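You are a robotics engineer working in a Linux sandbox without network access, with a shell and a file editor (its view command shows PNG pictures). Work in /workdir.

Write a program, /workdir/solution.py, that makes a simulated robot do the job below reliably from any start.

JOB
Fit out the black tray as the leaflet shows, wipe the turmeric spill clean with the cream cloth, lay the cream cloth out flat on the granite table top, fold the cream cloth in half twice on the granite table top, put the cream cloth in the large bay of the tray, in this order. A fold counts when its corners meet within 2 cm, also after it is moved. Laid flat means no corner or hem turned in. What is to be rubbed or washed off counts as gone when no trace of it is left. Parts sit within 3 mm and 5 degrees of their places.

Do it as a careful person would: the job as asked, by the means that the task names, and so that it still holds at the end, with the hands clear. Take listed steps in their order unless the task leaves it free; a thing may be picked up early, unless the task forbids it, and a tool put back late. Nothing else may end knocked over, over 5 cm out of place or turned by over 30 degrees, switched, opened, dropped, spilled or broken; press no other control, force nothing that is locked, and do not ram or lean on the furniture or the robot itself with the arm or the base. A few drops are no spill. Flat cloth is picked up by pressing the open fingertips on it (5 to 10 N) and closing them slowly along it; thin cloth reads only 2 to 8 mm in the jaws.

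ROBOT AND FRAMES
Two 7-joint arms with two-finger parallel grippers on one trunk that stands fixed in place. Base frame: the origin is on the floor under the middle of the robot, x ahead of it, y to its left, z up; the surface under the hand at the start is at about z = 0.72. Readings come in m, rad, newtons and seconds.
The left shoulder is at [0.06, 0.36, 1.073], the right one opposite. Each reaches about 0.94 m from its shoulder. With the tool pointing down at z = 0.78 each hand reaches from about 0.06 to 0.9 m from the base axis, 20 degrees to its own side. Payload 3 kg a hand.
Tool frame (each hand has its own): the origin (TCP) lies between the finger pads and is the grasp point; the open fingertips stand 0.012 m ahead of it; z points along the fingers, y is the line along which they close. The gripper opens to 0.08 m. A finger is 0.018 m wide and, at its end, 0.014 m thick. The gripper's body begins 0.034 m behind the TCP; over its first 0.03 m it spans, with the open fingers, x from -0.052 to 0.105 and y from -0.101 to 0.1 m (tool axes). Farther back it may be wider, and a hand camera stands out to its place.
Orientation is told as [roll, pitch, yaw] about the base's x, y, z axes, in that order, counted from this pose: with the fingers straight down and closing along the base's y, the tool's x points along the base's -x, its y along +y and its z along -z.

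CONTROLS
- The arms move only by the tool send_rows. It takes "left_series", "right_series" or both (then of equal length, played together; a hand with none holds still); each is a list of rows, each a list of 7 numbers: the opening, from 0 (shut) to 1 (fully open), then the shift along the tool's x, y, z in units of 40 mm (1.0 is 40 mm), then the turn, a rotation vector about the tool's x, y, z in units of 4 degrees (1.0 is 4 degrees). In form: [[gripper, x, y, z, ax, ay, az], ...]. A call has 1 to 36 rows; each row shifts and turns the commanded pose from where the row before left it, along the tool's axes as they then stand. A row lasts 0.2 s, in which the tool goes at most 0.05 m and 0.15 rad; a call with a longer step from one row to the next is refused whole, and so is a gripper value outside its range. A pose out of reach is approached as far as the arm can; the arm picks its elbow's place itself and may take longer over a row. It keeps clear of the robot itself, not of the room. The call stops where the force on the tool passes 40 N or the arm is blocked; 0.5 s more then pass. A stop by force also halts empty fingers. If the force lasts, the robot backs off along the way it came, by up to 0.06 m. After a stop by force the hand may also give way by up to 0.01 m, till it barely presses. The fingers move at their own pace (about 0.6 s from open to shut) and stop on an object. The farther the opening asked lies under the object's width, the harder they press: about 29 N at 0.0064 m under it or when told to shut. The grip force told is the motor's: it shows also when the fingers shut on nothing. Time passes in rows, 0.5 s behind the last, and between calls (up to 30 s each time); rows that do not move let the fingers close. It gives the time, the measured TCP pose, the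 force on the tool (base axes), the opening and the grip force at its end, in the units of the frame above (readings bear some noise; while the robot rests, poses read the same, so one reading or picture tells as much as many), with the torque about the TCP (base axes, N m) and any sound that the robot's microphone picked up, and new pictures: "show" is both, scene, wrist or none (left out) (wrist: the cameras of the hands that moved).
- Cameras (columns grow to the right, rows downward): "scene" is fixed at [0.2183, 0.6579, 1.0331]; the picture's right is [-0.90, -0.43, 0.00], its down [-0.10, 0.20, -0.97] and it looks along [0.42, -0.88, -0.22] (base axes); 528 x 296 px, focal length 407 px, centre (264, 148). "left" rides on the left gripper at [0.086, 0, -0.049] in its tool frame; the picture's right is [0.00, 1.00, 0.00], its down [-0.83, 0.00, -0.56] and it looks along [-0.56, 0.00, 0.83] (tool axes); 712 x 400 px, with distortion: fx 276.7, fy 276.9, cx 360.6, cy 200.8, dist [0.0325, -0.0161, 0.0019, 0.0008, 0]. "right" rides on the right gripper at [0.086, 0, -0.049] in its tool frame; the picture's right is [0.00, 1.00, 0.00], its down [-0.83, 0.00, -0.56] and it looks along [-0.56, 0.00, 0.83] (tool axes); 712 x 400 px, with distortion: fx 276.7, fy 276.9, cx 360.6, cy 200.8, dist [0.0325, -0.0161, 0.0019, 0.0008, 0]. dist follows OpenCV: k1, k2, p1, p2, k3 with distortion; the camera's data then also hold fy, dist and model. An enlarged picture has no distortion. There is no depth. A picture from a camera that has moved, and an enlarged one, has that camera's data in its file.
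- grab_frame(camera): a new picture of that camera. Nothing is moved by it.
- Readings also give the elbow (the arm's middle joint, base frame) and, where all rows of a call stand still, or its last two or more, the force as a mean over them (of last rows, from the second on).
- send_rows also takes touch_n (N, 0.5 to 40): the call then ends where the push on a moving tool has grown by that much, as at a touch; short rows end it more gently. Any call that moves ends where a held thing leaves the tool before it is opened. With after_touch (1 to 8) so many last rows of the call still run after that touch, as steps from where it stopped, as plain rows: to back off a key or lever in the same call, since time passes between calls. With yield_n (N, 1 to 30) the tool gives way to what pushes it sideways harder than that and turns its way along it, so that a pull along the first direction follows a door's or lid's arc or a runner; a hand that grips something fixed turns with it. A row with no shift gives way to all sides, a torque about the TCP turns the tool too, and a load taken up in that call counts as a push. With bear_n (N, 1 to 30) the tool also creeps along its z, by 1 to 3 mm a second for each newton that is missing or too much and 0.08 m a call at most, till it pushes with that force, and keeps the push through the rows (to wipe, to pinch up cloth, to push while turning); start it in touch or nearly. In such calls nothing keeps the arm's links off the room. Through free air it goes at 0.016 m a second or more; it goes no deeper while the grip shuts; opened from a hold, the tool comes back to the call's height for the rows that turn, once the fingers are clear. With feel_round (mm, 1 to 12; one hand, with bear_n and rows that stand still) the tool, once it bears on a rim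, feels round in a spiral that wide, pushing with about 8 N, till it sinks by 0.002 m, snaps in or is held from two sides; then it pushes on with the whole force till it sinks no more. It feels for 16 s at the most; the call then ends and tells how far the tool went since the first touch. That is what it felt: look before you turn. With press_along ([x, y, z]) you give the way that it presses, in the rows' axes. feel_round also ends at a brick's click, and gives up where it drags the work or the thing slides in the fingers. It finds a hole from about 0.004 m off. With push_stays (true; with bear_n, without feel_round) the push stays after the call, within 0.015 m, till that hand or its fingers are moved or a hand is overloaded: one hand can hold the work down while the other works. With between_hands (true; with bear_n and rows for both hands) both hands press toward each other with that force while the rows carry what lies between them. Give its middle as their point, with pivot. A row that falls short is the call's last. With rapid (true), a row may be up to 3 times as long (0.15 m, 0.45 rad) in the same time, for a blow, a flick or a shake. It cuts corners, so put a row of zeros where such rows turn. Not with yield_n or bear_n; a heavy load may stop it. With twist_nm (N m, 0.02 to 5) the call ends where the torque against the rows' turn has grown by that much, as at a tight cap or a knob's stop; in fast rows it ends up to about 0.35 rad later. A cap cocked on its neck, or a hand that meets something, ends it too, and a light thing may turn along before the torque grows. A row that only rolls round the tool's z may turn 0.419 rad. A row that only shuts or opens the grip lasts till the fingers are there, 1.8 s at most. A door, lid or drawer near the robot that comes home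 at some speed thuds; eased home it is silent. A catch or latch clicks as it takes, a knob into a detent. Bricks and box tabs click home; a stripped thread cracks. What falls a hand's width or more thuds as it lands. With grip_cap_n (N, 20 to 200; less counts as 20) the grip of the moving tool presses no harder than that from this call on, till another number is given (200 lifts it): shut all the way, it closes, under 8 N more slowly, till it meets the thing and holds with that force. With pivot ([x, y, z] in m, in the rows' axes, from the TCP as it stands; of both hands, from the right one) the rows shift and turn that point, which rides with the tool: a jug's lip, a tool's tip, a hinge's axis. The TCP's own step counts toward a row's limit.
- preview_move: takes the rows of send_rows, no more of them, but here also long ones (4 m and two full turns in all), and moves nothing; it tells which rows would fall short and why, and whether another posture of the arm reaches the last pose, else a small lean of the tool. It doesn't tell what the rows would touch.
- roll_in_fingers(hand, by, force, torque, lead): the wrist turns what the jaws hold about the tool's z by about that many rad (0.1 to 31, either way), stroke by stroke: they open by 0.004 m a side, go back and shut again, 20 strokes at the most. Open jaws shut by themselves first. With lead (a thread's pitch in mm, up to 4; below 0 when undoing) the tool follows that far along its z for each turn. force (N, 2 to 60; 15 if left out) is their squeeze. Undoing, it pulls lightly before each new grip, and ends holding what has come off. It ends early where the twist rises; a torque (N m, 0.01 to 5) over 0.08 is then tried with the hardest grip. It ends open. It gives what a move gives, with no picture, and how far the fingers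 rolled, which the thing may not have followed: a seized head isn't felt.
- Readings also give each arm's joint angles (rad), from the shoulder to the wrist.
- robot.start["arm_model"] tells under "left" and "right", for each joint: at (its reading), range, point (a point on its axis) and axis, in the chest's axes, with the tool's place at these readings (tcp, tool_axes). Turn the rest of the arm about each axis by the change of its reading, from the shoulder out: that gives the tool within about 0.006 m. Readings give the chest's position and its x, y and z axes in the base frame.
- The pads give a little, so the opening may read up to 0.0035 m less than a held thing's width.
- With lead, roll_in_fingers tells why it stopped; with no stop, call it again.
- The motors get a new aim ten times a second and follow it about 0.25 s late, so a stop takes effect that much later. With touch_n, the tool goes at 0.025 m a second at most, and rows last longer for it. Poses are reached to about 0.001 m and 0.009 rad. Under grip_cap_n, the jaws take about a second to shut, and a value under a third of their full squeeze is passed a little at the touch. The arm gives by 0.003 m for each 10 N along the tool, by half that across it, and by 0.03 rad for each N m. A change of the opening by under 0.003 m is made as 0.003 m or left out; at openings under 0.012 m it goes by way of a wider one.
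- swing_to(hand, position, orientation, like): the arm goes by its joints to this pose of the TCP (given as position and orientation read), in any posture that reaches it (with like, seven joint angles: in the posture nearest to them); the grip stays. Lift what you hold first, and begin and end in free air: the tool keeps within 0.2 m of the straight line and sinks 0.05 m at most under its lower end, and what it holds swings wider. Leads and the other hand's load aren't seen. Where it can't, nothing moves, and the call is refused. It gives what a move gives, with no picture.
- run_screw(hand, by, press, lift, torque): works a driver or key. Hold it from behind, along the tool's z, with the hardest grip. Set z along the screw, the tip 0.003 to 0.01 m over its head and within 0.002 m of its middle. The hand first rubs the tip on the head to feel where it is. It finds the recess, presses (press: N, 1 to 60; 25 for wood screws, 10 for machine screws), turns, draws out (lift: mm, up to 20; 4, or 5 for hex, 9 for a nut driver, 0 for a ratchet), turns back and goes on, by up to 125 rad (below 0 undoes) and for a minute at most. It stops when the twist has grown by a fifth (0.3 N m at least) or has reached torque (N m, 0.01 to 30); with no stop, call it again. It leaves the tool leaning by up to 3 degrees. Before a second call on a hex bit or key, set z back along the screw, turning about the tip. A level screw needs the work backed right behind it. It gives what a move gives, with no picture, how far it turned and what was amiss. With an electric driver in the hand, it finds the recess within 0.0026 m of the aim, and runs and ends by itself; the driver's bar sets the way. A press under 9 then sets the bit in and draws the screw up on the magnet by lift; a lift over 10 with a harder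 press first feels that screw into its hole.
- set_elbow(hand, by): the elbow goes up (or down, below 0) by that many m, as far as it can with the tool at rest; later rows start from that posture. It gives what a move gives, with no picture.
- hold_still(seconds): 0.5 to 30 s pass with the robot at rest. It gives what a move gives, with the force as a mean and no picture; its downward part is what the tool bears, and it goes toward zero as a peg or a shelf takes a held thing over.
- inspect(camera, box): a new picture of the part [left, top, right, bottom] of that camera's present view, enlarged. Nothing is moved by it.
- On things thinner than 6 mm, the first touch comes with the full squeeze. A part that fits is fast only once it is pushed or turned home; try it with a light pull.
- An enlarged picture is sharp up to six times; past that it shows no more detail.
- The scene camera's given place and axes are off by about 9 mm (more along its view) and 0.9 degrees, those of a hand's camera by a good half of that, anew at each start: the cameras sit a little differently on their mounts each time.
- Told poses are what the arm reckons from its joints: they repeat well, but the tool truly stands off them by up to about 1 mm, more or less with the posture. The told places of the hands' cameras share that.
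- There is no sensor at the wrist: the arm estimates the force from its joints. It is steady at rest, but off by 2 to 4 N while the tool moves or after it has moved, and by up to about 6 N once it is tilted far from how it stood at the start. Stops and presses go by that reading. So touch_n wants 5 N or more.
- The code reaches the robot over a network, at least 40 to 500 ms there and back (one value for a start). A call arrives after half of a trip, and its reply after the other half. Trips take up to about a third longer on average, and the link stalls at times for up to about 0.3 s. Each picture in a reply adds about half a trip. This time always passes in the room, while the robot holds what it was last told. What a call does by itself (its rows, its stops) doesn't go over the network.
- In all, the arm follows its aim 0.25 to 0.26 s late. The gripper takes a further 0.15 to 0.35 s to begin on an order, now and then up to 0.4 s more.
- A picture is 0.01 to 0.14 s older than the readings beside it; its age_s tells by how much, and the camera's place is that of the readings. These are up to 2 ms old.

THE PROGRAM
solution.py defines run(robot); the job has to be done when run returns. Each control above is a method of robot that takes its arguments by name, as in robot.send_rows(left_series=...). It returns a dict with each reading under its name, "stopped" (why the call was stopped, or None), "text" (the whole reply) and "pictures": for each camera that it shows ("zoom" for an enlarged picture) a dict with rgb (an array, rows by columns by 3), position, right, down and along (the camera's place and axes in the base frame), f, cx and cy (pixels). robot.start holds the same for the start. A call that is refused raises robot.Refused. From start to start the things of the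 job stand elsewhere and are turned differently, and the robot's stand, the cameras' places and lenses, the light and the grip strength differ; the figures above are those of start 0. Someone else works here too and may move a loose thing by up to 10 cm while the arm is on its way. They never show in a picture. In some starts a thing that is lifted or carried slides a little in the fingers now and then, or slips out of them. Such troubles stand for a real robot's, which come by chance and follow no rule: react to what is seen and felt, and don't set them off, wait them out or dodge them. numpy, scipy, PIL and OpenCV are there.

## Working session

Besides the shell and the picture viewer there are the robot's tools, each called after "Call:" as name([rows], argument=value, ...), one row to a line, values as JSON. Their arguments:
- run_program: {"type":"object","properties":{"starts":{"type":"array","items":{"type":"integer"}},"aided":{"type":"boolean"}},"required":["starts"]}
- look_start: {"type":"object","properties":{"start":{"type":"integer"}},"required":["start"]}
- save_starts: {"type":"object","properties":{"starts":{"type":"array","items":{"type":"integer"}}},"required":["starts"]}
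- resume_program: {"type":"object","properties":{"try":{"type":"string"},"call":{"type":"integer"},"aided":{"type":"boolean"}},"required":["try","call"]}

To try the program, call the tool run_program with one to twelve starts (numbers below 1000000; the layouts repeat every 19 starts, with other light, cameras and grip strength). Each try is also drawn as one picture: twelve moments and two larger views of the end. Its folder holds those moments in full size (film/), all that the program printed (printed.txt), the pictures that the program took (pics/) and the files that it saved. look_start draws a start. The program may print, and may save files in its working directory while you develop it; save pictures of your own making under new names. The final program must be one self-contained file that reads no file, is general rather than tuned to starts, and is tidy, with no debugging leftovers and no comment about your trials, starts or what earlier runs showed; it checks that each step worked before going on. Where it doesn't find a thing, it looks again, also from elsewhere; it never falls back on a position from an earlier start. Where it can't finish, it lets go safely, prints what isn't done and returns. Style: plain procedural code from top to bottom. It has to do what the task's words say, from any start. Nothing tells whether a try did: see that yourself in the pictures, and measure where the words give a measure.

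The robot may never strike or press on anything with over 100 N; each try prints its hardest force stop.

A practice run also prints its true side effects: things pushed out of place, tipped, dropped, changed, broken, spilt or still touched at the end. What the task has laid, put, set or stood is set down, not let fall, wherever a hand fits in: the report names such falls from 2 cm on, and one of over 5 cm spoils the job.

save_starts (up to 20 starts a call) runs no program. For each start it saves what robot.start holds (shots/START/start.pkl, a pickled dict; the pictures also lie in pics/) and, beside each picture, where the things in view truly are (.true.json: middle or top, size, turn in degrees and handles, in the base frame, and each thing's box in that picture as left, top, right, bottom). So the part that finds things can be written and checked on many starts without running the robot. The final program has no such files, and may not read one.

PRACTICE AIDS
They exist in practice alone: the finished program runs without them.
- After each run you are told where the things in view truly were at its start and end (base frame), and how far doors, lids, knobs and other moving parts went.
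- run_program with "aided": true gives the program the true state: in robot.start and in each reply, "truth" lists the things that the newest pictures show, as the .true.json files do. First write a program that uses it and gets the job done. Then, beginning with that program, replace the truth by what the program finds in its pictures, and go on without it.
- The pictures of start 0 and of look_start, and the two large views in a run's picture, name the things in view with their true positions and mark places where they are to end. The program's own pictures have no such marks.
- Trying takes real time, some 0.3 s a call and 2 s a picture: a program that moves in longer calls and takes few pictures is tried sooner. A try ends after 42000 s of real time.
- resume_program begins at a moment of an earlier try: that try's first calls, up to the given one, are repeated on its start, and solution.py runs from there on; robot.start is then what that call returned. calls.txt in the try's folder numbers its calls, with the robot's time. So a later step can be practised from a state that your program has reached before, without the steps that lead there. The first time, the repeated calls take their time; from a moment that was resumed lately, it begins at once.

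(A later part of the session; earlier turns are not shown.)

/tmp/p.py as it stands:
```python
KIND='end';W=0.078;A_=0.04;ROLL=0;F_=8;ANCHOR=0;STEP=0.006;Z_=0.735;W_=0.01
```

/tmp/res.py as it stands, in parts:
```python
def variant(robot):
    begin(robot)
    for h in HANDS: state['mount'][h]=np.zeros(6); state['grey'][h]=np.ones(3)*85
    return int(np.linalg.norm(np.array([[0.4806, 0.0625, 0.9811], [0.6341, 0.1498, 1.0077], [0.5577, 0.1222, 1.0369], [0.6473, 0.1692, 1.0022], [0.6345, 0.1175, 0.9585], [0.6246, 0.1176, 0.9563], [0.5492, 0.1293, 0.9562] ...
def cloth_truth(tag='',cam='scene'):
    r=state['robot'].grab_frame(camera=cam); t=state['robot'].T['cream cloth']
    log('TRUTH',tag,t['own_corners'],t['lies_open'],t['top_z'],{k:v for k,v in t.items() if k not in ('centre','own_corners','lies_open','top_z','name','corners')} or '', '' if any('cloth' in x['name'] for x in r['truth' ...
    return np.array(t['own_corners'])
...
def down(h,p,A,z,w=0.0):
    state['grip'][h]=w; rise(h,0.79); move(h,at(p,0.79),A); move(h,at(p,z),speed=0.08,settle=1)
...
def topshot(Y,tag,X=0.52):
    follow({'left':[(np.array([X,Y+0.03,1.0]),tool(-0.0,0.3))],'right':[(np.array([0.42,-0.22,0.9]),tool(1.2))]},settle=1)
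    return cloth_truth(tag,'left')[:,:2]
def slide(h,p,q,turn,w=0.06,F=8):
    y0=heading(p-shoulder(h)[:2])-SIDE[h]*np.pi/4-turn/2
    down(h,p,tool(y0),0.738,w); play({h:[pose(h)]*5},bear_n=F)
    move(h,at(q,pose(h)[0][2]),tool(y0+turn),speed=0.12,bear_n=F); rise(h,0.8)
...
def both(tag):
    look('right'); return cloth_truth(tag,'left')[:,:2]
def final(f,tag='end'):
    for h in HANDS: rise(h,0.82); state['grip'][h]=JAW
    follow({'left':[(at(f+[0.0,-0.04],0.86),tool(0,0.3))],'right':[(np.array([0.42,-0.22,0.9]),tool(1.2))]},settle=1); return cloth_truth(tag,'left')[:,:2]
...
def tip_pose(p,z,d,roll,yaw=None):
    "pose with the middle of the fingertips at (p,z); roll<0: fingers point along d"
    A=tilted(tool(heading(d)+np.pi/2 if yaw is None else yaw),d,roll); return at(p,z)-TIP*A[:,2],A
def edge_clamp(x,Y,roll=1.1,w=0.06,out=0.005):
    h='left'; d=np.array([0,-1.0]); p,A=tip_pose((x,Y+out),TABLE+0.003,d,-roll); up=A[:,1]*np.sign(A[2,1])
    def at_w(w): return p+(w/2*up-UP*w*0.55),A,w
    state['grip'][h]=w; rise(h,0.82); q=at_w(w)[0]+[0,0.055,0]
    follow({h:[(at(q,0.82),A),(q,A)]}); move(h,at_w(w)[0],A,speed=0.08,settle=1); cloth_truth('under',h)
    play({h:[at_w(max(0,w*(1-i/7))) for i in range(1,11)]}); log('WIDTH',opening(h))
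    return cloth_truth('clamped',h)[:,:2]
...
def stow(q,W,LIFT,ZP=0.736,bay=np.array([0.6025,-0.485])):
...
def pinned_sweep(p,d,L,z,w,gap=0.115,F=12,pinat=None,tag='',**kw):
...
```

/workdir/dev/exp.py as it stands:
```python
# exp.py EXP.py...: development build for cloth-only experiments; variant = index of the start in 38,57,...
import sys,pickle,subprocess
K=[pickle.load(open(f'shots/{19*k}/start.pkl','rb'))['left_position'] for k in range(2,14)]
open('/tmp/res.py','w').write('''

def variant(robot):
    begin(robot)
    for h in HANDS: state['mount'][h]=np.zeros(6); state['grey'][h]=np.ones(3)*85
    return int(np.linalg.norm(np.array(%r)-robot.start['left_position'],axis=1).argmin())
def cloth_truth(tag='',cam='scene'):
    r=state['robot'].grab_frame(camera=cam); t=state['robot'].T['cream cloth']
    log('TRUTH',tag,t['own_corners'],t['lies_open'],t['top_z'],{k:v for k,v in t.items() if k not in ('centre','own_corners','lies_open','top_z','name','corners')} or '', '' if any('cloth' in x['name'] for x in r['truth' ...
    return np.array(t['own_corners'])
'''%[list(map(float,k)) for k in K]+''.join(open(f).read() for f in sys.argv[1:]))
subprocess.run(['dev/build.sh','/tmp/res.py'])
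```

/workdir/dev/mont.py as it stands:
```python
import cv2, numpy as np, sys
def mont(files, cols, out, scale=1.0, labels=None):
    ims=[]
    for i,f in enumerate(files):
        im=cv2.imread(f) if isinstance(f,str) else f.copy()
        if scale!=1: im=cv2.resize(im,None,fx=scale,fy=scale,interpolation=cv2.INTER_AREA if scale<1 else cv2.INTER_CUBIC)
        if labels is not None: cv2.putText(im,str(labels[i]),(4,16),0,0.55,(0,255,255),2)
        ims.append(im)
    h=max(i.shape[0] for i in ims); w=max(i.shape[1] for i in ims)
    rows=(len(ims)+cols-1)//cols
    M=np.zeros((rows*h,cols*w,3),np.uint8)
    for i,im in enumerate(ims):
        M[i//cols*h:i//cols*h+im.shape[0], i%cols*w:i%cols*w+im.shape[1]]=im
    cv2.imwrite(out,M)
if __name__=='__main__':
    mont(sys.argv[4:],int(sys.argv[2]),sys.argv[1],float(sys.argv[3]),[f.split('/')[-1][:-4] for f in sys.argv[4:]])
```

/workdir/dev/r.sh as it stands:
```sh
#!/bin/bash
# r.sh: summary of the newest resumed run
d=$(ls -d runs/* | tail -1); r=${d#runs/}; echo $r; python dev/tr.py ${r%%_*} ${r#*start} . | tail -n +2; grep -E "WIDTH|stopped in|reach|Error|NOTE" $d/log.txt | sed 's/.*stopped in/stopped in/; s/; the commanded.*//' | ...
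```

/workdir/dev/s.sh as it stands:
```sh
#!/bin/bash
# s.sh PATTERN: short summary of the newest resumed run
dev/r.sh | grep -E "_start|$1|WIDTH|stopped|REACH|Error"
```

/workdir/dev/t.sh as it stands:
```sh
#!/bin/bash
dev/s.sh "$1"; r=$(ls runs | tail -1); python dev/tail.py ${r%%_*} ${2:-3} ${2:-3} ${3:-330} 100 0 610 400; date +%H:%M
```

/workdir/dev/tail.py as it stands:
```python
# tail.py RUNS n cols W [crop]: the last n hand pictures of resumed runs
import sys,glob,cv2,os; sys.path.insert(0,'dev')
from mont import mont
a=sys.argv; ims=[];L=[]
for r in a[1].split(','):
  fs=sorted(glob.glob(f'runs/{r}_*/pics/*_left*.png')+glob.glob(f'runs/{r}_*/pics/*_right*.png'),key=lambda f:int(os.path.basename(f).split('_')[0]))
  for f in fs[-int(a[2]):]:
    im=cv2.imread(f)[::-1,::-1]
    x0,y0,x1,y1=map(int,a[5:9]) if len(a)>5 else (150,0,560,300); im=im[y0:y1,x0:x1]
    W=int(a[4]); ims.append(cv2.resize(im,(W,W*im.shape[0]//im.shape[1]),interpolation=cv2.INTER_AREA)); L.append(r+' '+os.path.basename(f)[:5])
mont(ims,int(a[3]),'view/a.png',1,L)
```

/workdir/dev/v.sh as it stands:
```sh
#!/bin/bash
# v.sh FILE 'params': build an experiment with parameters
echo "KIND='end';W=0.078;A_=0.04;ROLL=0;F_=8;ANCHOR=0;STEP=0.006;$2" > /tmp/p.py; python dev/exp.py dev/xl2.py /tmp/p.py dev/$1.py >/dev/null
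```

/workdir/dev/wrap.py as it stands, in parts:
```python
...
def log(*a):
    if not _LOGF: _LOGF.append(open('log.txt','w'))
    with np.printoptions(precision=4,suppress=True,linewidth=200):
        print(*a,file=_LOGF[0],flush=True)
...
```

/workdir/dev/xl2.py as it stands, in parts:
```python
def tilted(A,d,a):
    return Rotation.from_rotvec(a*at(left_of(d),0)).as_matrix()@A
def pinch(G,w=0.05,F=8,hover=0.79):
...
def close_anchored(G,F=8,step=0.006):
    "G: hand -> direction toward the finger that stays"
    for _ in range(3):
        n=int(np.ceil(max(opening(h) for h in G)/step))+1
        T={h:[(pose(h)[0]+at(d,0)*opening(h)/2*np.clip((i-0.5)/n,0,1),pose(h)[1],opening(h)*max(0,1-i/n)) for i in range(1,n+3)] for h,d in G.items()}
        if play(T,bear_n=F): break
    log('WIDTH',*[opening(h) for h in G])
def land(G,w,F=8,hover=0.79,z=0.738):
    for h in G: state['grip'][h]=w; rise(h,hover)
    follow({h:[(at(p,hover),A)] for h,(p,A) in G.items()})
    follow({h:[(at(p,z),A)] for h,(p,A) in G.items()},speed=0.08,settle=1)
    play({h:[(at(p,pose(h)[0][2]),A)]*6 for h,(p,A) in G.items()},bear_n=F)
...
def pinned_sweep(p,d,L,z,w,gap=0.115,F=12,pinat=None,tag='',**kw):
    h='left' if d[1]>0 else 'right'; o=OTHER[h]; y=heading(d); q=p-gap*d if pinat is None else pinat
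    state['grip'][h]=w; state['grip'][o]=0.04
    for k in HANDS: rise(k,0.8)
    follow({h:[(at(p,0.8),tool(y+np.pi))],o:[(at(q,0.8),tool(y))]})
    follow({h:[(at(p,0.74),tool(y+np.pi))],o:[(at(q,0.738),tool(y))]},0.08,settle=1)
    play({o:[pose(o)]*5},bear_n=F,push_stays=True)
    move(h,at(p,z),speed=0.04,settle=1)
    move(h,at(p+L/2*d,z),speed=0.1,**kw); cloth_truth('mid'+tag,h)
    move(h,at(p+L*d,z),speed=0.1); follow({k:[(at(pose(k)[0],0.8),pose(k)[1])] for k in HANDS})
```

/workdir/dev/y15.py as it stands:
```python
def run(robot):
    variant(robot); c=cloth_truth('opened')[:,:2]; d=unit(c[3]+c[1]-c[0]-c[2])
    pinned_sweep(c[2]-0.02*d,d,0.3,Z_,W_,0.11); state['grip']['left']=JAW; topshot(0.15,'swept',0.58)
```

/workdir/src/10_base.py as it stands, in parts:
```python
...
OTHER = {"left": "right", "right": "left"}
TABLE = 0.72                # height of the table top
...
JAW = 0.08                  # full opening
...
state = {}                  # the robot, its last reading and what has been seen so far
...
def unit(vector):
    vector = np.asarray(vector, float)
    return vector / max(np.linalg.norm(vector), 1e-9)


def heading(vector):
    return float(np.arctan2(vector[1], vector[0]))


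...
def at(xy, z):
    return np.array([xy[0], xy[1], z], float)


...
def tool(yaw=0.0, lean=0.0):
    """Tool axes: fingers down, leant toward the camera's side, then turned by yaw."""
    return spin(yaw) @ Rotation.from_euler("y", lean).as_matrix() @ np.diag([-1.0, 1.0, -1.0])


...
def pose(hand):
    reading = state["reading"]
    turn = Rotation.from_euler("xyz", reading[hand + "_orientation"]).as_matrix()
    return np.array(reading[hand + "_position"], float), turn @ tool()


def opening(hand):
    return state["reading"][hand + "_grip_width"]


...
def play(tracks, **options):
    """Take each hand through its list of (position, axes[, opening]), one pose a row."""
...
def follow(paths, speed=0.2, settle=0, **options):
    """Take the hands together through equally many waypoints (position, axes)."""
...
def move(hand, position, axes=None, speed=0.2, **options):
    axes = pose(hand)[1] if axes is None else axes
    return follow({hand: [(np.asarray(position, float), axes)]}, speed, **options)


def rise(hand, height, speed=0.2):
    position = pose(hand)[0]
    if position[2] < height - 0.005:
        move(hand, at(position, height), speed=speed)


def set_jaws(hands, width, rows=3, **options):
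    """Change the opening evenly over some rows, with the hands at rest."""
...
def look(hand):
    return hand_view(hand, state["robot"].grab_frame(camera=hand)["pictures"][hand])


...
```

View /workdir/view/a.png

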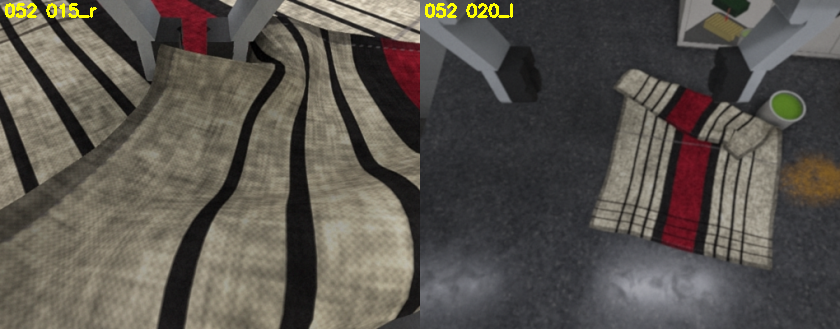

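```bash
cd /workdir && python - <<'E'
s=open('dev/xl2.py').read()
s=s.replace("h='left' if d[1]>0 else 'right'; o=OTHER[h]; y=heading(d); q=p-gap*d if pinat is None else pinat","q=p-gap*d if pinat is None else pinat; h='left' if p[1]>q[1] else 'right'; o=OTHER[h]; y=heading(p-q)")
open('dev/xl2.py','w').write(s)
E
sed -i 's/W_,0.11)/W_,pinat=np.array([0.58,0.335]))/' dev/y15.py; dev/v.sh y15 'Z_=0.735;W_=0.01'
```

```text
(no output)
```

Call:
resume_program(try="014_start38", call=5, aided=true)

```text
start 38: the program ran to its end; ended at 32 s after 11 calls; force stops 0; side effects: none; picture: runs/053_start38/film.png
truly, at the start (base frame, m): yellow rack middle [0.742, -0.272, 0.734], turned -100.0 degrees; white soap tub middle [0.706, -0.069, 0.742], turned -57.0 degrees; green scourer middle [0.601, -0.287, 0.73], turned 88.0 degrees; cream cloth middle [0.582, 0.195, 0.725], its own corners [[0.594, 0.227, 0.725], [0.382, 0.143, 0.724], [0.515, 0.233, 0.722], [0.785, 0.244, 0.721]], 57% lying open; turmeric spill middle [0.59, -0.15, 0.72], turned -90.0 degrees; granite table top top [0.65, -0.15, 0.72], turned -90.0 degrees; large bay of the tray top [0.603, -0.485, 0.724], turned -90.0 degrees; black tray middle [0.645, -0.485, 0.733], turned -90.0 degrees
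truly, at the end (base frame, m): yellow rack middle [0.742, -0.272, 0.734], turned -100.0 degrees; white soap tub middle [0.706, -0.069, 0.742], turned -57.0 degrees; green scourer middle [0.601, -0.287, 0.73], turned 88.0 degrees; cream cloth middle [0.59, 0.179, 0.722], its own corners [[0.521, 0.381, 0.721], [0.398, 0.137, 0.724], [0.526, 0.094, 0.722], [0.75, 0.261, 0.721]], 75% lying open; turmeric spill middle [0.59, -0.15, 0.72], turned -90.0 degrees; granite table top top [0.65, -0.15, 0.72], turned -90.0 degrees; large bay of the tray top [0.603, -0.485, 0.724], turned -90.0 degrees; black tray middle [0.645, -0.485, 0.733], turned -90.0 degrees
```

```bash
cd /workdir && dev/t.sh '.' 2 420; r=$(ls runs | tail -1); grep "#" runs/$r/log.txt | grep -v grab | cut -c1-190 | sed -n 3,6p
```

```text
053_start38
opened 522,385,1 378,156,4 513,241,2 783,242,1 0.67 25
mid 523,383,1 388,142,4 515,185,2 781,250,1 0.71 31
swept 521,381,1 398,137,4 526,94,2 750,261,1 0.75 21
REACH
16:43
  #4 18.9 send_ {'bear_n': 12, 'push_stays': True} L [0.5811, 0.3341, 0.7341] [0.002, 0.0, -2.361] F[-1.4, 1.6, 12.5] w0.0403 
  #5 20.1 send_  R [0.5035, 0.258, 0.7356] [0.003, 0.0, 0.791] F[-1.3, -0.4, 1.7] w0.0097 
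  #6 22.5 send_  R [0.5751, 0.1279, 0.7352] [0.005, -0.002, 0.791] F[-0.4, 1.0, 0.6] w0.0097 
  #8 25.2 send_  R [0.6482, -0.0048, 0.7355] [0.005, -0.002, 0.791] F[-1.4, 0.7, 1.4] w0.0097 
```

View /workdir/view/a.png

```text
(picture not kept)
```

```bash
cd /workdir && cat > dev/y15.py <<'E'
def run(robot):
    variant(robot); c=cloth_truth('opened')[:,:2]; goal=c[3]+c[1]-c[0]
    for k in range(4):
        d=unit(goal-c[2]); L=np.linalg.norm(goal-c[2])
        if robot.T['cream cloth']['lies_open']>0.93: break
        pinned_sweep(c[2]-0.025*d,d,L+0.05,Z_,W_,pinat=np.array([0.58,0.335]) if k==0 else np.array([0.56,0.26]),tag=str(k)); c=cloth_truth('swept%d'%k)[:,:2]
        state['grip']['left']=JAW; topshot(0.15,'top',0.55)
E
dev/v.sh y15 'Z_=0.7345;W_=0.03'
```

```text
(no output)
```

Call:
resume_program(try="014_start38", call=5, aided=true)

```text
start 38: the program ran to its end; ended at 83 s after 45 calls; force stops 0; side effects: none; picture: runs/054_start38/film.png
truly, at the start (base frame, m): yellow rack middle [0.742, -0.272, 0.734], turned -100.0 degrees; white soap tub middle [0.706, -0.069, 0.742], turned -57.0 degrees; green scourer middle [0.601, -0.287, 0.73], turned 88.0 degrees; cream cloth middle [0.582, 0.195, 0.725], its own corners [[0.594, 0.227, 0.725], [0.382, 0.143, 0.724], [0.515, 0.233, 0.722], [0.785, 0.244, 0.721]], 57% lying open; turmeric spill middle [0.59, -0.15, 0.72], turned -90.0 degrees; granite table top top [0.65, -0.15, 0.72], turned -90.0 degrees; large bay of the tray top [0.603, -0.485, 0.724], turned -90.0 degrees; black tray middle [0.645, -0.485, 0.733], turned -90.0 degrees
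truly, at the end (base frame, m): yellow rack middle [0.742, -0.272, 0.734], turned -100.0 degrees; white soap tub middle [0.706, -0.069, 0.742], turned -57.0 degrees; green scourer middle [0.601, -0.287, 0.73], turned 88.0 degrees; cream cloth middle [0.619, 0.176, 0.723], its own corners [[0.512, 0.374, 0.721], [0.444, 0.11, 0.724], [0.664, 0.006, 0.721], [0.697, 0.278, 0.723]], 74% lying open; turmeric spill middle [0.59, -0.15, 0.72], turned -90.0 degrees; granite table top top [0.65, -0.15, 0.72], turned -90.0 degrees; large bay of the tray top [0.603, -0.485, 0.724], turned -90.0 degrees; black tray middle [0.645, -0.485, 0.733], turned -90.0 degrees
```

```bash
cd /workdir && dev/s.sh 'swept|mid'; r=$(ls runs | tail -1); python dev/tail.py ${r%%_*} 8 4 330 100 0 610 400
```

```text
054_start38
mid0 523,384,1 379,153,4 508,189,2 776,251,1 0.71 32
swept0 521,381,1 408,131,4 529,72,3 740,254,1 0.71 21
mid1 514,377,1 438,116,4 605,32,2 728,274,1 0.71 24
swept1 514,376,1 441,114,4 659,3,1 694,275,3 0.73 32
mid2 514,376,1 440,114,4 627,17,6 695,275,3 0.72 31
swept2 514,376,1 438,115,4 606,25,5 698,272,3 0.71 31
mid3 511,374,1 450,105,4 657,8,1 697,275,3 0.72 33
swept3 512,374,1 444,110,4 664,6,1 697,278,3 0.74 31
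REACH
REACH
REACH
```

View /workdir/view/a.png

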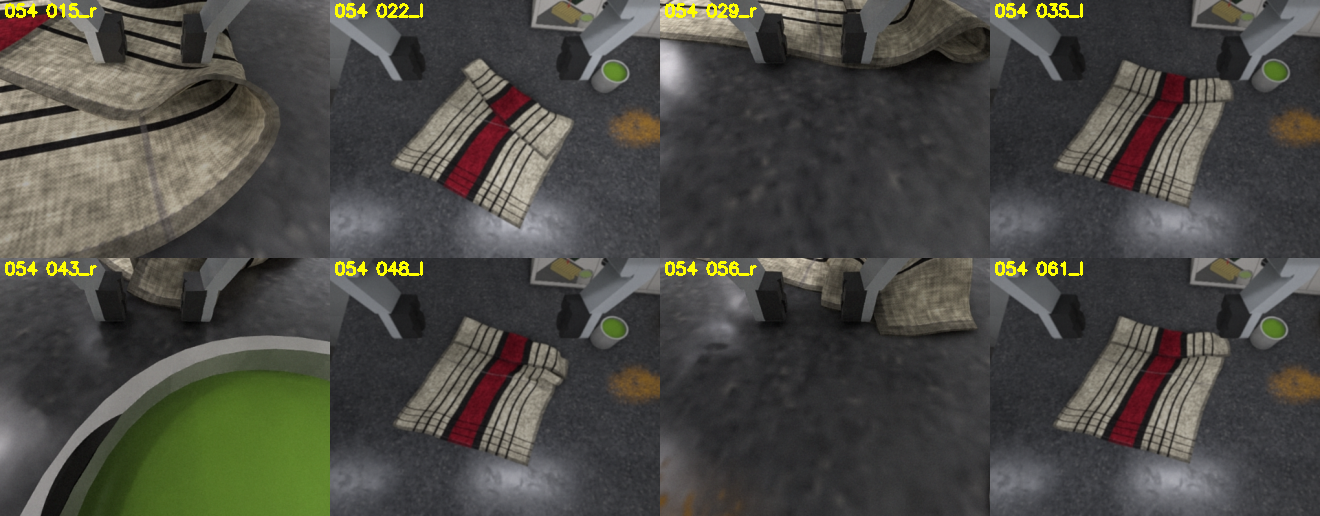

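```bash
cd /workdir && wc -l runs/050_start209/calls.txt; cat > dev/y16.py <<'E'
def run(robot):
    variant(robot); h='left'; c=cloth_truth('start')[:,:2]
    down('right',np.array([0.66,-0.287]),tool(0),0.737,0.04); move('right',(0.43,-0.287,0.737),speed=0.1); rise('right',0.82); move('right',(0.5,-0.35,0.85))
    slide(h,c[1]+[0.066,0.083],np.array([0.52,0.1]),np.pi/2,0.06); move(h,(0.45,0.4,0.9),tool(0))
    slide('right',np.array([0.52,0.1]),np.array([0.53,-0.15]),np.pi/2,0.06)
    slide('right',np.array([0.53,-0.15]),np.array([0.6025,-0.24]),0,0.06)
    move('right',(0.57,-0.27,0.92),tool(0,0.3),settle=1); c=cloth_truth('ready','right')[:,:2]
    stow(np.array([0.6025,c[1,1]-0.168]),0.056,0.04,0.739)
E
dev/v.sh y16 ''
```

```text
84 runs/050_start209/calls.txt
```

Call:
resume_program(try="050_start209", call=84, aided=true)

```text
start 209: the program ran to its end; ended at 199 s after 37 calls; force stops 0; side effects: none; picture: runs/055_start209/film.png
truly, at the start (base frame, m): yellow rack middle [0.742, -0.272, 0.734], turned -100.0 degrees; white soap tub middle [0.706, -0.069, 0.742], turned -57.0 degrees; green scourer middle [0.601, -0.287, 0.73], turned 88.0 degrees; cream cloth middle [0.582, 0.195, 0.725], its own corners [[0.594, 0.227, 0.725], [0.382, 0.143, 0.724], [0.515, 0.233, 0.722], [0.785, 0.244, 0.721]], 57% lying open; turmeric spill middle [0.59, -0.15, 0.72], turned -90.0 degrees; granite table top top [0.65, -0.15, 0.72], turned -90.0 degrees; large bay of the tray top [0.603, -0.485, 0.724], turned -90.0 degrees; black tray middle [0.645, -0.485, 0.733], turned -90.0 degrees
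truly, at the end (base frame, m): yellow rack middle [0.742, -0.272, 0.734], turned -100.0 degrees; white soap tub middle [0.706, -0.069, 0.742], turned -57.0 degrees; green scourer middle [0.396, -0.287, 0.73], turned 90.0 degrees; cream cloth middle [0.61, -0.203, 0.725], its own corners [[0.684, -0.121, 0.723], [0.679, -0.123, 0.721], [0.681, -0.123, 0.727], [0.679, -0.126, 0.724]], 27% lying open; granite table top top [0.65, -0.15, 0.72], turned -90.0 degrees; large bay of the tray top [0.603, -0.485, 0.724], turned -90.0 degrees; black tray middle [0.645, -0.485, 0.733], turned -90.0 degrees
```

```bash
cd /workdir && dev/s.sh '.'; r=$(ls runs | tail -1); python dev/tail.py ${r%%_*} 6 3 400 60 0 650 400; grep -B1 "TRUTH ready" runs/$r/log.txt | head -1
```

```text
055_start209
start 468,195,3 473,197,1 472,197,8 474,200,4 0.27 28
ready 675,-150,3 670,-153,1 672,-152,7 670,-156,4 0.27 22
down 675,-150,3 670,-153,1 672,-152,7 670,-156,4 0.27 24
held 684,-121,3 679,-123,1 681,-122,7 679,-126,4 0.27 25
rim 684,-121,3 679,-123,1 681,-123,7 679,-126,4 0.27 25
in 684,-121,3 679,-123,1 681,-123,7 679,-126,4 0.27 25
stowed 684,-121,3 679,-123,1 681,-123,7 679,-126,4 0.27 25
WIDTH 0.0
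  #24 grab_frame right
```

View /workdir/view/a.png

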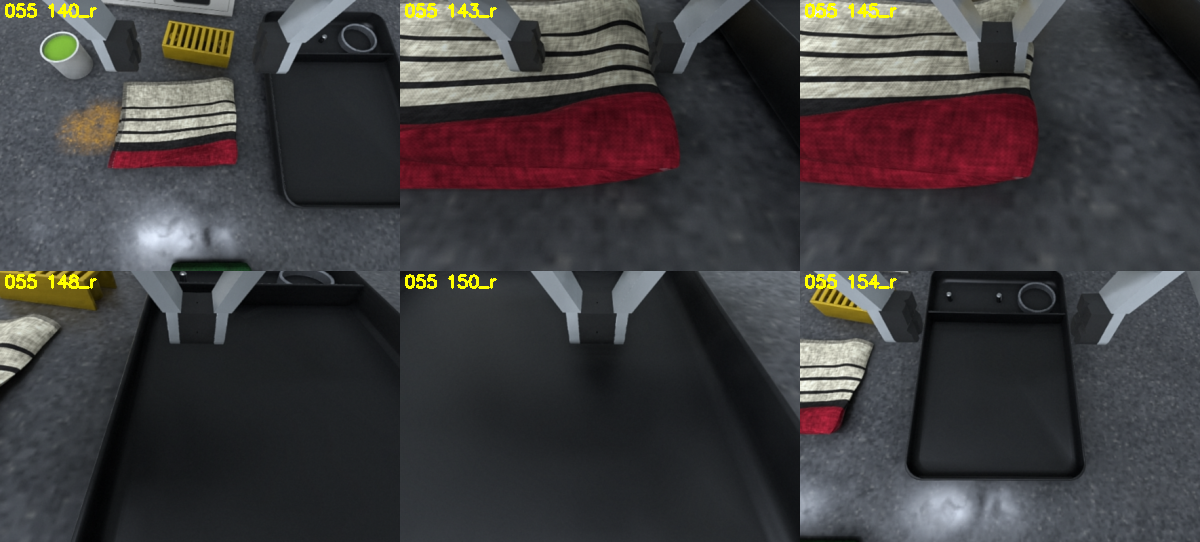

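```bash
cd /workdir && cat >> dev/xl2.py <<'E'
def stow(q,W,LIFT=0.04,OUT=0.005,F=6,roll=0,bay=np.array([0.6025,-0.485]),ZE=0.746):
    "q: middle of the crease's outer edge, crease toward -y"
    h='right'; A=tool(0); p=q+[0,W/2-OUT]; d=np.array([0,1.0])
    land({h:(p,tilted(A,d,-roll))},W,F,z=0.742); cloth_truth('down',h); close_anchored({h:d},F)
    cloth_truth('held',h); p=pose(h)[0][:2]; g=np.array([bay[0],bay[1]-0.086+(p-q)[1]]); ZP=0.739
    follow({h:[(at(p-[0,0.015],ZP+LIFT),A),(at([bay[0],bay[1]+0.06],ZP+LIFT),A)]},0.08); cloth_truth('rim',h)
    follow({h:[(at([bay[0],bay[1]-0.0],0.762),A),(at(g-[0,0.012],0.75),A),(at(g,ZE),A)]},0.06,settle=1); cloth_truth('in',h)
    set_jaws([h],0.07,rows=3); rise(h,0.8,0.08); state['grip'][h]=JAW; move(h,(0.57,-0.485,0.9),tool(0,0.3),settle=1); cloth_truth('stowed',h)
E
cat > dev/y17.py <<'E'
def run(robot):
    variant(robot); c=cloth_truth('ready')[:,:2]
    stow(np.array([0.6025+DX,c[1,1]-0.168]),**K)
E
dev/v.sh y17 'DX=0;K=dict(W=0.04)'
```

```text
(no output)
```

Call:
resume_program(try="055_start209", call=107, aided=true)

```text
start 209: the program ran to its end; ended at 201 s after 15 calls; force stops 0; side effects: none; picture: runs/056_start209/film.png
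truly, at the start (base frame, m): yellow rack middle [0.742, -0.272, 0.734], turned -100.0 degrees; white soap tub middle [0.706, -0.069, 0.742], turned -57.0 degrees; green scourer middle [0.601, -0.287, 0.73], turned 88.0 degrees; cream cloth middle [0.582, 0.195, 0.725], its own corners [[0.594, 0.227, 0.725], [0.382, 0.143, 0.724], [0.515, 0.233, 0.722], [0.785, 0.244, 0.721]], 57% lying open; turmeric spill middle [0.59, -0.15, 0.72], turned -90.0 degrees; granite table top top [0.65, -0.15, 0.72], turned -90.0 degrees; large bay of the tray top [0.603, -0.485, 0.724], turned -90.0 degrees; black tray middle [0.645, -0.485, 0.733], turned -90.0 degrees
truly, at the end (base frame, m): yellow rack middle [0.742, -0.272, 0.734], turned -100.0 degrees; white soap tub middle [0.706, -0.069, 0.742], turned -57.0 degrees; green scourer middle [0.396, -0.287, 0.73], turned 90.0 degrees; cream cloth middle [0.597, -0.467, 0.731], its own corners [[0.656, -0.381, 0.763], [0.652, -0.381, 0.757], [0.661, -0.398, 0.731], [0.649, -0.396, 0.733]], 26% lying open; turmeric spill middle [0.59, -0.15, 0.72], turned -90.0 degrees; granite table top top [0.65, -0.15, 0.72], turned -90.0 degrees; large bay of the tray top [0.602, -0.485, 0.724], turned -90.0 degrees; black tray middle [0.645, -0.485, 0.733], turned -90.0 degrees
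```

```bash
cd /workdir && dev/s.sh '.'; r=$(ls runs | tail -1); python dev/tail.py ${r%%_*} 4 4 330 60 0 650 400
```

```text
056_start209
ready 675,-150,3 670,-153,1 672,-152,7 670,-156,4 0.27 22
down 675,-150,3 670,-153,1 672,-153,7 670,-156,4 0.27 24
held 679,-142,3 674,-145,1 676,-148,8 674,-149,5 0.24 29
rim 662,-256,7 658,-259,1 660,-289,8 654,-287,6 0.25 60
in 656,-381,43 652,-381,37 661,-399,11 649,-396,13 0.26 43
stowed 656,-381,43 652,-381,37 661,-398,11 649,-396,13 0.26 43
WIDTH 0.0042
```

View /workdir/view/a.png

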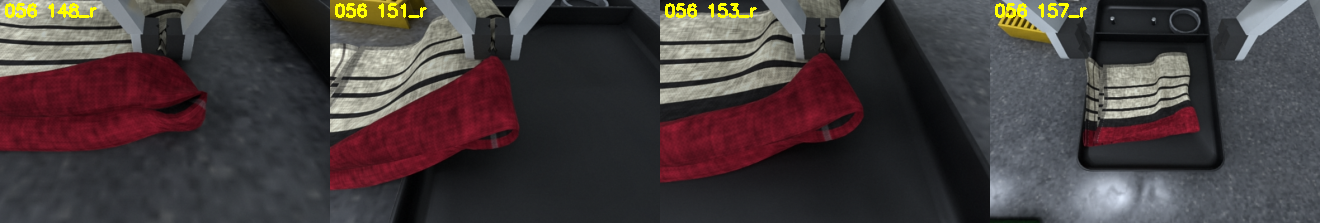

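```bash
cd /workdir && cat >> dev/xl2.py <<'E'
def stow2(p,W,yaw,F=10,LIFT=0.09,bay=np.array([0.6025,-0.485]),off=np.zeros(2),FO=6):
    h='right'; A=tool(yaw); pinch({h:(p+off,A)},W,F); cloth_truth('held',h)
    follow({h:[(at(p+off,0.739+LIFT),A),(at(bay+off,0.739+LIFT),A)]},0.1); cloth_truth('rim',h)
    move(h,at(bay+off,0.745),speed=0.06,settle=1); play({h:[pose(h)]*5},bear_n=FO); cloth_truth('in')
    set_jaws([h],min(JAW,W+0.005),rows=6,bear_n=FO); rise(h,0.8,0.08); state['grip'][h]=JAW; move(h,(0.57,-0.485,0.87),tool(0,0.3),settle=1); cloth_truth('stowed',h)
E
cat > dev/y17.py <<'E'
def run(robot):
    variant(robot); c=cloth_truth('ready')[:,:2]
    stow2(np.array([0.604,c[1,1]-0.084]),**K)
E
dev/v.sh y17 'K=dict(W=0.07,yaw=0)'
```

```text
(no output)
```

Call:
resume_program(try="055_start209", call=107, aided=true)

```text
start 209: the program ran to its end; ended at 204 s after 15 calls; force stops 0; side effects: none; picture: runs/057_start209/film.png
truly, at the start (base frame, m): yellow rack middle [0.742, -0.272, 0.734], turned -100.0 degrees; white soap tub middle [0.706, -0.069, 0.742], turned -57.0 degrees; green scourer middle [0.601, -0.287, 0.73], turned 88.0 degrees; cream cloth middle [0.582, 0.195, 0.725], its own corners [[0.594, 0.227, 0.725], [0.382, 0.143, 0.724], [0.515, 0.233, 0.722], [0.785, 0.244, 0.721]], 57% lying open; turmeric spill middle [0.59, -0.15, 0.72], turned -90.0 degrees; granite table top top [0.65, -0.15, 0.72], turned -90.0 degrees; large bay of the tray top [0.603, -0.485, 0.724], turned -90.0 degrees; black tray middle [0.645, -0.485, 0.733], turned -90.0 degrees
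truly, at the end (base frame, m): yellow rack middle [0.742, -0.272, 0.734], turned -100.0 degrees; white soap tub middle [0.706, -0.069, 0.742], turned -57.0 degrees; green scourer middle [0.396, -0.287, 0.73], turned 90.0 degrees; cream cloth middle [0.604, -0.462, 0.736], its own corners [[0.636, -0.401, 0.725], [0.618, -0.384, 0.743], [0.662, -0.394, 0.737], [0.654, -0.384, 0.728]], 21% lying open; granite table top top [0.65, -0.15, 0.72], turned -90.0 degrees; large bay of the tray top [0.603, -0.485, 0.724], turned -90.0 degrees; black tray middle [0.645, -0.485, 0.733], turned -90.0 degrees
```

```bash
cd /workdir && dev/s.sh '.'; dev/v.sh y17 'K=dict(W=0.07,yaw=np.pi/2)'
```

```text
057_start209
ready 675,-150,3 670,-153,1 672,-152,7 670,-156,4 0.27 22
held 676,-152,4 672,-156,1 671,-177,8 672,-169,7 0.21 40
rim 661,-431,7 618,-383,28 668,-456,43 663,-449,29 0.15 110
in 642,-406,5 620,-384,25 662,-436,51 661,-423,14 0.18 51
stowed 636,-401,5 618,-384,23 662,-394,17 654,-384,8 0.21 47
WIDTH 0.0081
```

Call:
resume_program(try="055_start209", call=107, aided=true)

```text
start 209: the program ran to its end; ended at 210 s after 15 calls; force stops 0; side effects: none; picture: runs/058_start209/film.png
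truly, at the start (base frame, m): yellow rack middle [0.742, -0.272, 0.734], turned -100.0 degrees; white soap tub middle [0.706, -0.069, 0.742], turned -57.0 degrees; green scourer middle [0.601, -0.287, 0.73], turned 88.0 degrees; cream cloth middle [0.582, 0.195, 0.725], its own corners [[0.594, 0.227, 0.725], [0.382, 0.143, 0.724], [0.515, 0.233, 0.722], [0.785, 0.244, 0.721]], 57% lying open; turmeric spill middle [0.59, -0.15, 0.72], turned -90.0 degrees; granite table top top [0.65, -0.15, 0.72], turned -90.0 degrees; large bay of the tray top [0.603, -0.485, 0.724], turned -90.0 degrees; black tray middle [0.645, -0.485, 0.733], turned -90.0 degrees
truly, at the end (base frame, m): yellow rack middle [0.742, -0.272, 0.734], turned -100.0 degrees; white soap tub middle [0.706, -0.069, 0.742], turned -57.0 degrees; green scourer middle [0.396, -0.287, 0.73], turned 90.0 degrees; cream cloth middle [0.598, -0.489, 0.734], its own corners [[0.609, -0.41, 0.726], [0.651, -0.392, 0.725], [0.644, -0.418, 0.727], [0.612, -0.427, 0.727]], 25% lying open; turmeric spill middle [0.59, -0.15, 0.72], turned -90.0 degrees; granite table top top [0.65, -0.15, 0.72], turned -90.0 degrees; large bay of the tray top [0.602, -0.485, 0.724], turned -90.0 degrees; black tray middle [0.645, -0.485, 0.733], turned -90.0 degrees
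```

```bash
cd /workdir && dev/s.sh '.'; python dev/tail.py 057,058 3 3 400 60 0 650 400
```

```text
058_start209
ready 675,-150,3 670,-153,1 672,-152,7 670,-156,4 0.27 22
held 670,-156,6 667,-155,1 666,-174,12 662,-168,8 0.21 44
rim 624,-418,26 650,-392,5 636,-421,47 616,-423,38 0.19 118
in 613,-412,7 651,-392,5 650,-428,7 615,-430,6 0.22 46
stowed 609,-410,6 651,-392,5 644,-418,7 612,-427,7 0.25 37
WIDTH 0.0045
```

View /workdir/view/a.png

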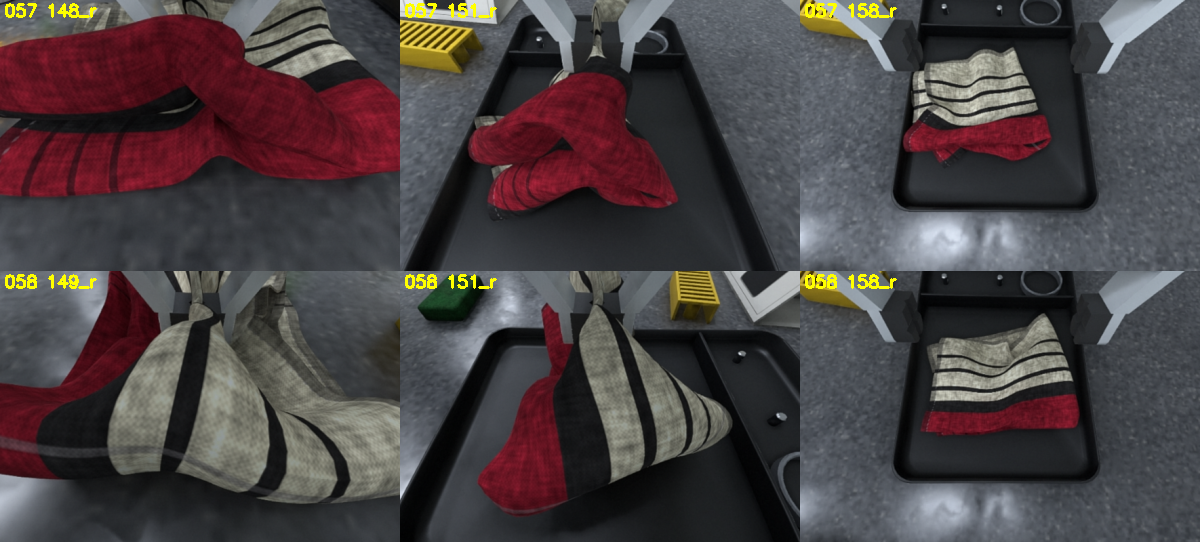

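```bash
cd /workdir && cat >> dev/xl2.py <<'E'
def drag_in(inset,A,LIFT=0.04,bay=np.array([0.6025,-0.485]),ZE=0.742):
    h='right'; cloth_truth('held',h); p=pose(h)[0][:2]; g=np.array([bay[0],bay[1]-0.086+inset]); ZP=0.739
    follow({h:[(at(p-[0,0.015],ZP+LIFT),A),(at([bay[0],bay[1]+0.06],ZP+LIFT),A)]},0.08); cloth_truth('rim',h)
    follow({h:[(at([bay[0],bay[1]-0.0],0.765),A),(at(g-[0,0.014],0.765),A),(at(g,0.762),A),(at(g,ZE),A)]},0.06,settle=1); cloth_truth('in')
def end_look():
    h='right'; rise(h,0.8,0.08); state['grip'][h]=JAW; move(h,(0.57,-0.485,0.87),tool(0,0.3),settle=1); cloth_truth('stowed',h)
def stow3(q,W,IN,F=8):
    h='right'; A=tool(np.pi/2); pinch({h:(q+[0,IN],A)},W,F); drag_in(IN,A)
    set_jaws([h],0.07,rows=3); end_look()
E
cat > dev/y17.py <<'E'
def run(robot):
    variant(robot); c=cloth_truth('ready')[:,:2]
    stow3(np.array([0.6025,c[1,1]-0.172]),**K)
E
dev/v.sh y17 'K=dict(W=0.04,IN=0.003)'
```

```text
(no output)
```

Call:
resume_program(try="055_start209", call=107, aided=true)

```text
start 209: the program ran to its end; ended at 220 s after 14 calls; force stops 0; side effects: none; picture: runs/059_start209/film.png
truly, at the start (base frame, m): yellow rack middle [0.742, -0.272, 0.734], turned -100.0 degrees; white soap tub middle [0.706, -0.069, 0.742], turned -57.0 degrees; green scourer middle [0.601, -0.287, 0.73], turned 88.0 degrees; cream cloth middle [0.582, 0.195, 0.725], its own corners [[0.594, 0.227, 0.725], [0.382, 0.143, 0.724], [0.515, 0.233, 0.722], [0.785, 0.244, 0.721]], 57% lying open; turmeric spill middle [0.59, -0.15, 0.72], turned -90.0 degrees; granite table top top [0.65, -0.15, 0.72], turned -90.0 degrees; large bay of the tray top [0.603, -0.485, 0.724], turned -90.0 degrees; black tray middle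 [0.645, -0.485, 0.733], turned -90.0 degrees
truly, at the end (base frame, m): yellow rack middle [0.742, -0.272, 0.734], turned -100.0 degrees; white soap tub middle [0.706, -0.069, 0.742], turned -57.0 degrees; green scourer middle [0.396, -0.287, 0.73], turned 90.0 degrees; cream cloth middle [0.599, -0.49, 0.731], its own corners [[0.649, -0.385, 0.727], [0.646, -0.39, 0.725], [0.638, -0.432, 0.731], [0.64, -0.392, 0.728]], 26% lying open; turmeric spill middle [0.59, -0.15, 0.72], turned -90.0 degrees; granite table top top [0.65, -0.15, 0.72], turned -90.0 degrees; large bay of the tray top [0.602, -0.485, 0.724], turned -90.0 degrees; black tray middle [0.645, -0.485, 0.733], turned -90.0 degrees
```

```bash
cd /workdir && dev/t.sh . 3 400
```

```text
059_start209
ready 675,-150,3 670,-153,1 672,-152,7 670,-156,4 0.27 22
held 671,-144,3 666,-147,1 670,-159,10 665,-150,4 0.25 46
rim 655,-243,5 651,-246,1 645,-288,8 648,-250,6 0.24 68
in 648,-385,7 645,-389,5 639,-433,11 639,-391,8 0.25 47
stowed 649,-385,7 646,-390,5 638,-432,11 640,-392,8 0.26 45
WIDTH 0.0081
17:34
```

View /workdir/view/a.png

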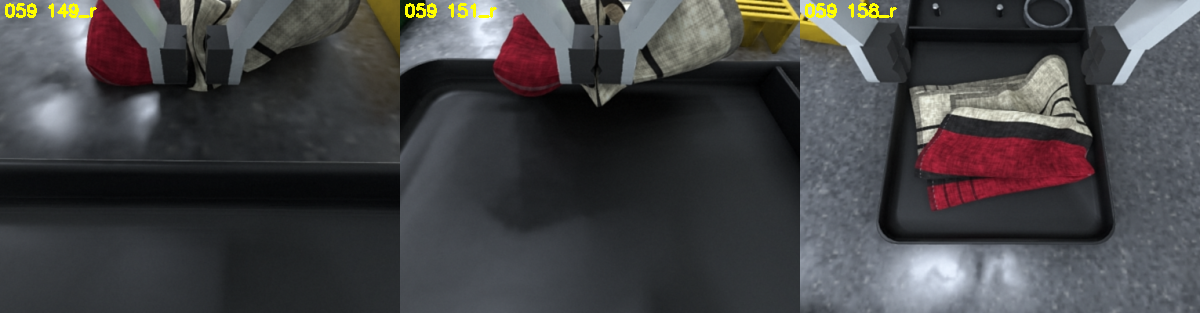

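```bash
cd /workdir && cat >> dev/xl2.py <<'E'
def stow4(q,IN,OUT=0.012,F=6,r0=0.07,r1=0.15):
    h='right'; A=tool(0); d=np.array([0,1.0]); W=IN+OUT; p=q+[0,IN-W/2]
    land({h:(p,tilted(A,d,-r0))},W,F,z=0.742); cloth_truth('down',h); P=pose(h)[0]; n=int(W/0.006)+1
    T=[(P+[0,W/2*np.clip((i-0.5)/n,0,1),0],tilted(A,d,-(r0+(r1-r0)*min(1,i/n))),W*max(0,1-i/n)) for i in range(1,n+3)]
    play({h:T[:n//2]},bear_n=F); look(h); play({h:[(at(t[0],pose(h)[0][2]),t[1],t[2]) for t in T[n//2:]]},bear_n=F); log('WIDTH',opening(h))
    drag_in(IN,A); set_jaws([h],0.08,rows=3); end_look()
E
cat > dev/y17.py <<'E'
def run(robot):
    variant(robot); c=cloth_truth('ready')[:,:2]
    F_(np.array([0.6025,c[1,1]-0.172]),**K)
E
dev/v.sh y17 'F_=stow4;K=dict(IN=0.045)'
```

```text
(no output)
```

Call:
resume_program(try="055_start209", call=107, aided=true)

```text
start 209: the program ran to its end; ended at 203 s after 17 calls; force stops 0; side effects: none; picture: runs/060_start209/film.png
truly, at the start (base frame, m): yellow rack middle [0.742, -0.272, 0.734], turned -100.0 degrees; white soap tub middle [0.706, -0.069, 0.742], turned -57.0 degrees; green scourer middle [0.601, -0.287, 0.73], turned 88.0 degrees; cream cloth middle [0.582, 0.195, 0.725], its own corners [[0.594, 0.227, 0.725], [0.382, 0.143, 0.724], [0.515, 0.233, 0.722], [0.785, 0.244, 0.721]], 57% lying open; turmeric spill middle [0.59, -0.15, 0.72], turned -90.0 degrees; granite table top top [0.65, -0.15, 0.72], turned -90.0 degrees; large bay of the tray top [0.603, -0.485, 0.724], turned -90.0 degrees; black tray middle [0.645, -0.485, 0.733], turned -90.0 degrees
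truly, at the end (base frame, m): yellow rack middle [0.742, -0.272, 0.734], turned -100.0 degrees; white soap tub middle [0.706, -0.069, 0.742], turned -57.0 degrees; green scourer middle [0.396, -0.287, 0.73], turned 90.0 degrees; cream cloth middle [0.603, -0.478, 0.731], its own corners [[0.662, -0.384, 0.735], [0.659, -0.384, 0.725], [0.675, -0.407, 0.73], [0.657, -0.392, 0.733]], 26% lying open; turmeric spill middle [0.59, -0.15, 0.72], turned -90.0 degrees; granite table top top [0.65, -0.15, 0.72], turned -90.0 degrees; large bay of the tray top [0.602, -0.485, 0.724], turned -90.0 degrees; black tray middle [0.645, -0.485, 0.733], turned -90.0 degrees
```

```bash
cd /workdir && dev/t.sh . 5 280
```

```text
060_start209
ready 675,-150,3 670,-153,1 672,-152,7 670,-156,4 0.27 22
down 675,-150,3 670,-153,1 672,-152,7 670,-156,4 0.27 22
held 682,-130,3 677,-133,1 680,-143,10 676,-136,4 0.24 34
rim 666,-279,3 662,-282,1 674,-302,8 660,-287,5 0.24 72
in 662,-384,15 659,-384,5 675,-408,9 657,-392,13 0.24 44
stowed 662,-384,15 659,-384,5 675,-407,10 657,-392,13 0.26 35
WIDTH 0.0101
17:43
```

View /workdir/view/a.png

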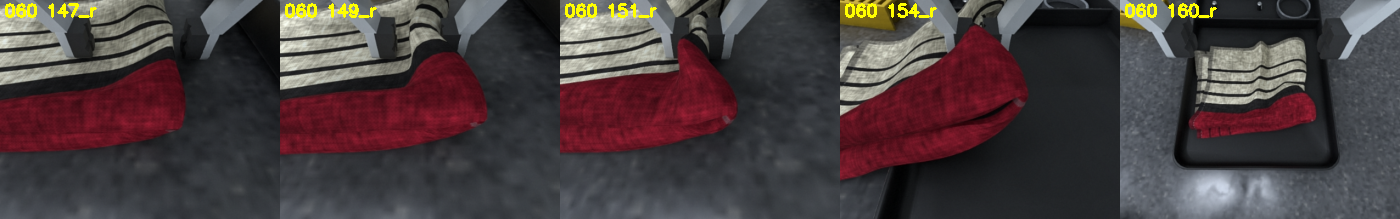

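```bash
cd /workdir && cat > dev/y18.py <<'E'
def run(robot):
    variant(robot); h='left'; Y=0.53; c=cloth_truth('start')[:,:2]; d=np.array([0,-1.0])
    down('right',np.array([0.66,-0.287]),tool(0),0.737,0.04); move('right',(0.43,-0.287,0.737),speed=0.1); rise('right',0.82); move('right',(0.5,-0.15,0.9),tool(np.pi/2,-0.6))
    p=c[1]+[0.066,0.083]; slide(h,p,np.array([0.52,Y+0.026-0.087]),0,0.06)
    x=0.52+DX; edge_clamp(x,Y,w=0.07)
    follow({h:[tip_pose((x,Y+y),TABLE+z,d,r) for y,z,r in ((0.003,0.025,-0.9),(-0.015,0.07,-0.3),(-0.07,0.15,0),(-0.14,0.21,0))]},0.1,settle=2); both('hung')
    follow({h:[tip_pose((x,Y+y),TABLE+z,d,r) for y,z,r in ((-0.2,0.19,0),(-0.3,0.13,0),(-0.45,0.04,0.3),(-0.48,0.025,0.4))]},0.1); cloth_truth('laid',h)
    set_jaws([h],0.05,rows=2); move(h,pose(h)[0]-0.04*pose(h)[1][:,2],speed=0.08); final(np.array([0.5,0.16]))
E
dev/v.sh y18 'DX=0'
```

```text
(no output)
```

Call:
resume_program(try="050_start209", call=84, aided=true)

```text
start 209: the program ran to its end; ended at 184 s after 27 calls; force stops 0; side effects: none; picture: runs/061_start209/film.png
truly, at the start (base frame, m): yellow rack middle [0.742, -0.272, 0.734], turned -100.0 degrees; white soap tub middle [0.706, -0.069, 0.742], turned -57.0 degrees; green scourer middle [0.601, -0.287, 0.73], turned 88.0 degrees; cream cloth middle [0.582, 0.195, 0.725], its own corners [[0.594, 0.227, 0.725], [0.382, 0.143, 0.724], [0.515, 0.233, 0.722], [0.785, 0.244, 0.721]], 57% lying open; turmeric spill middle [0.59, -0.15, 0.72], turned -90.0 degrees; granite table top top [0.65, -0.15, 0.72], turned -90.0 degrees; large bay of the tray top [0.603, -0.485, 0.724], turned -90.0 degrees; black tray middle [0.645, -0.485, 0.733], turned -90.0 degrees
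truly, at the end (base frame, m): yellow rack middle [0.742, -0.272, 0.734], turned -100.0 degrees; white soap tub middle [0.706, -0.069, 0.742], turned -57.0 degrees; green scourer middle [0.395, -0.289, 0.73], turned 90.0 degrees; cream cloth middle [0.518, 0.097, 0.725], its own corners [[0.446, 0.188, 0.724], [0.45, 0.185, 0.726], [0.451, 0.175, 0.721], [0.455, 0.175, 0.722]], 28% lying open; turmeric spill middle [0.59, -0.15, 0.72], turned -90.0 degrees; granite table top top [0.65, -0.15, 0.72], turned -90.0 degrees; large bay of the tray top [0.603, -0.485, 0.724], turned -90.0 degrees; black tray middle [0.645, -0.485, 0.733], turned -90.0 degrees
```

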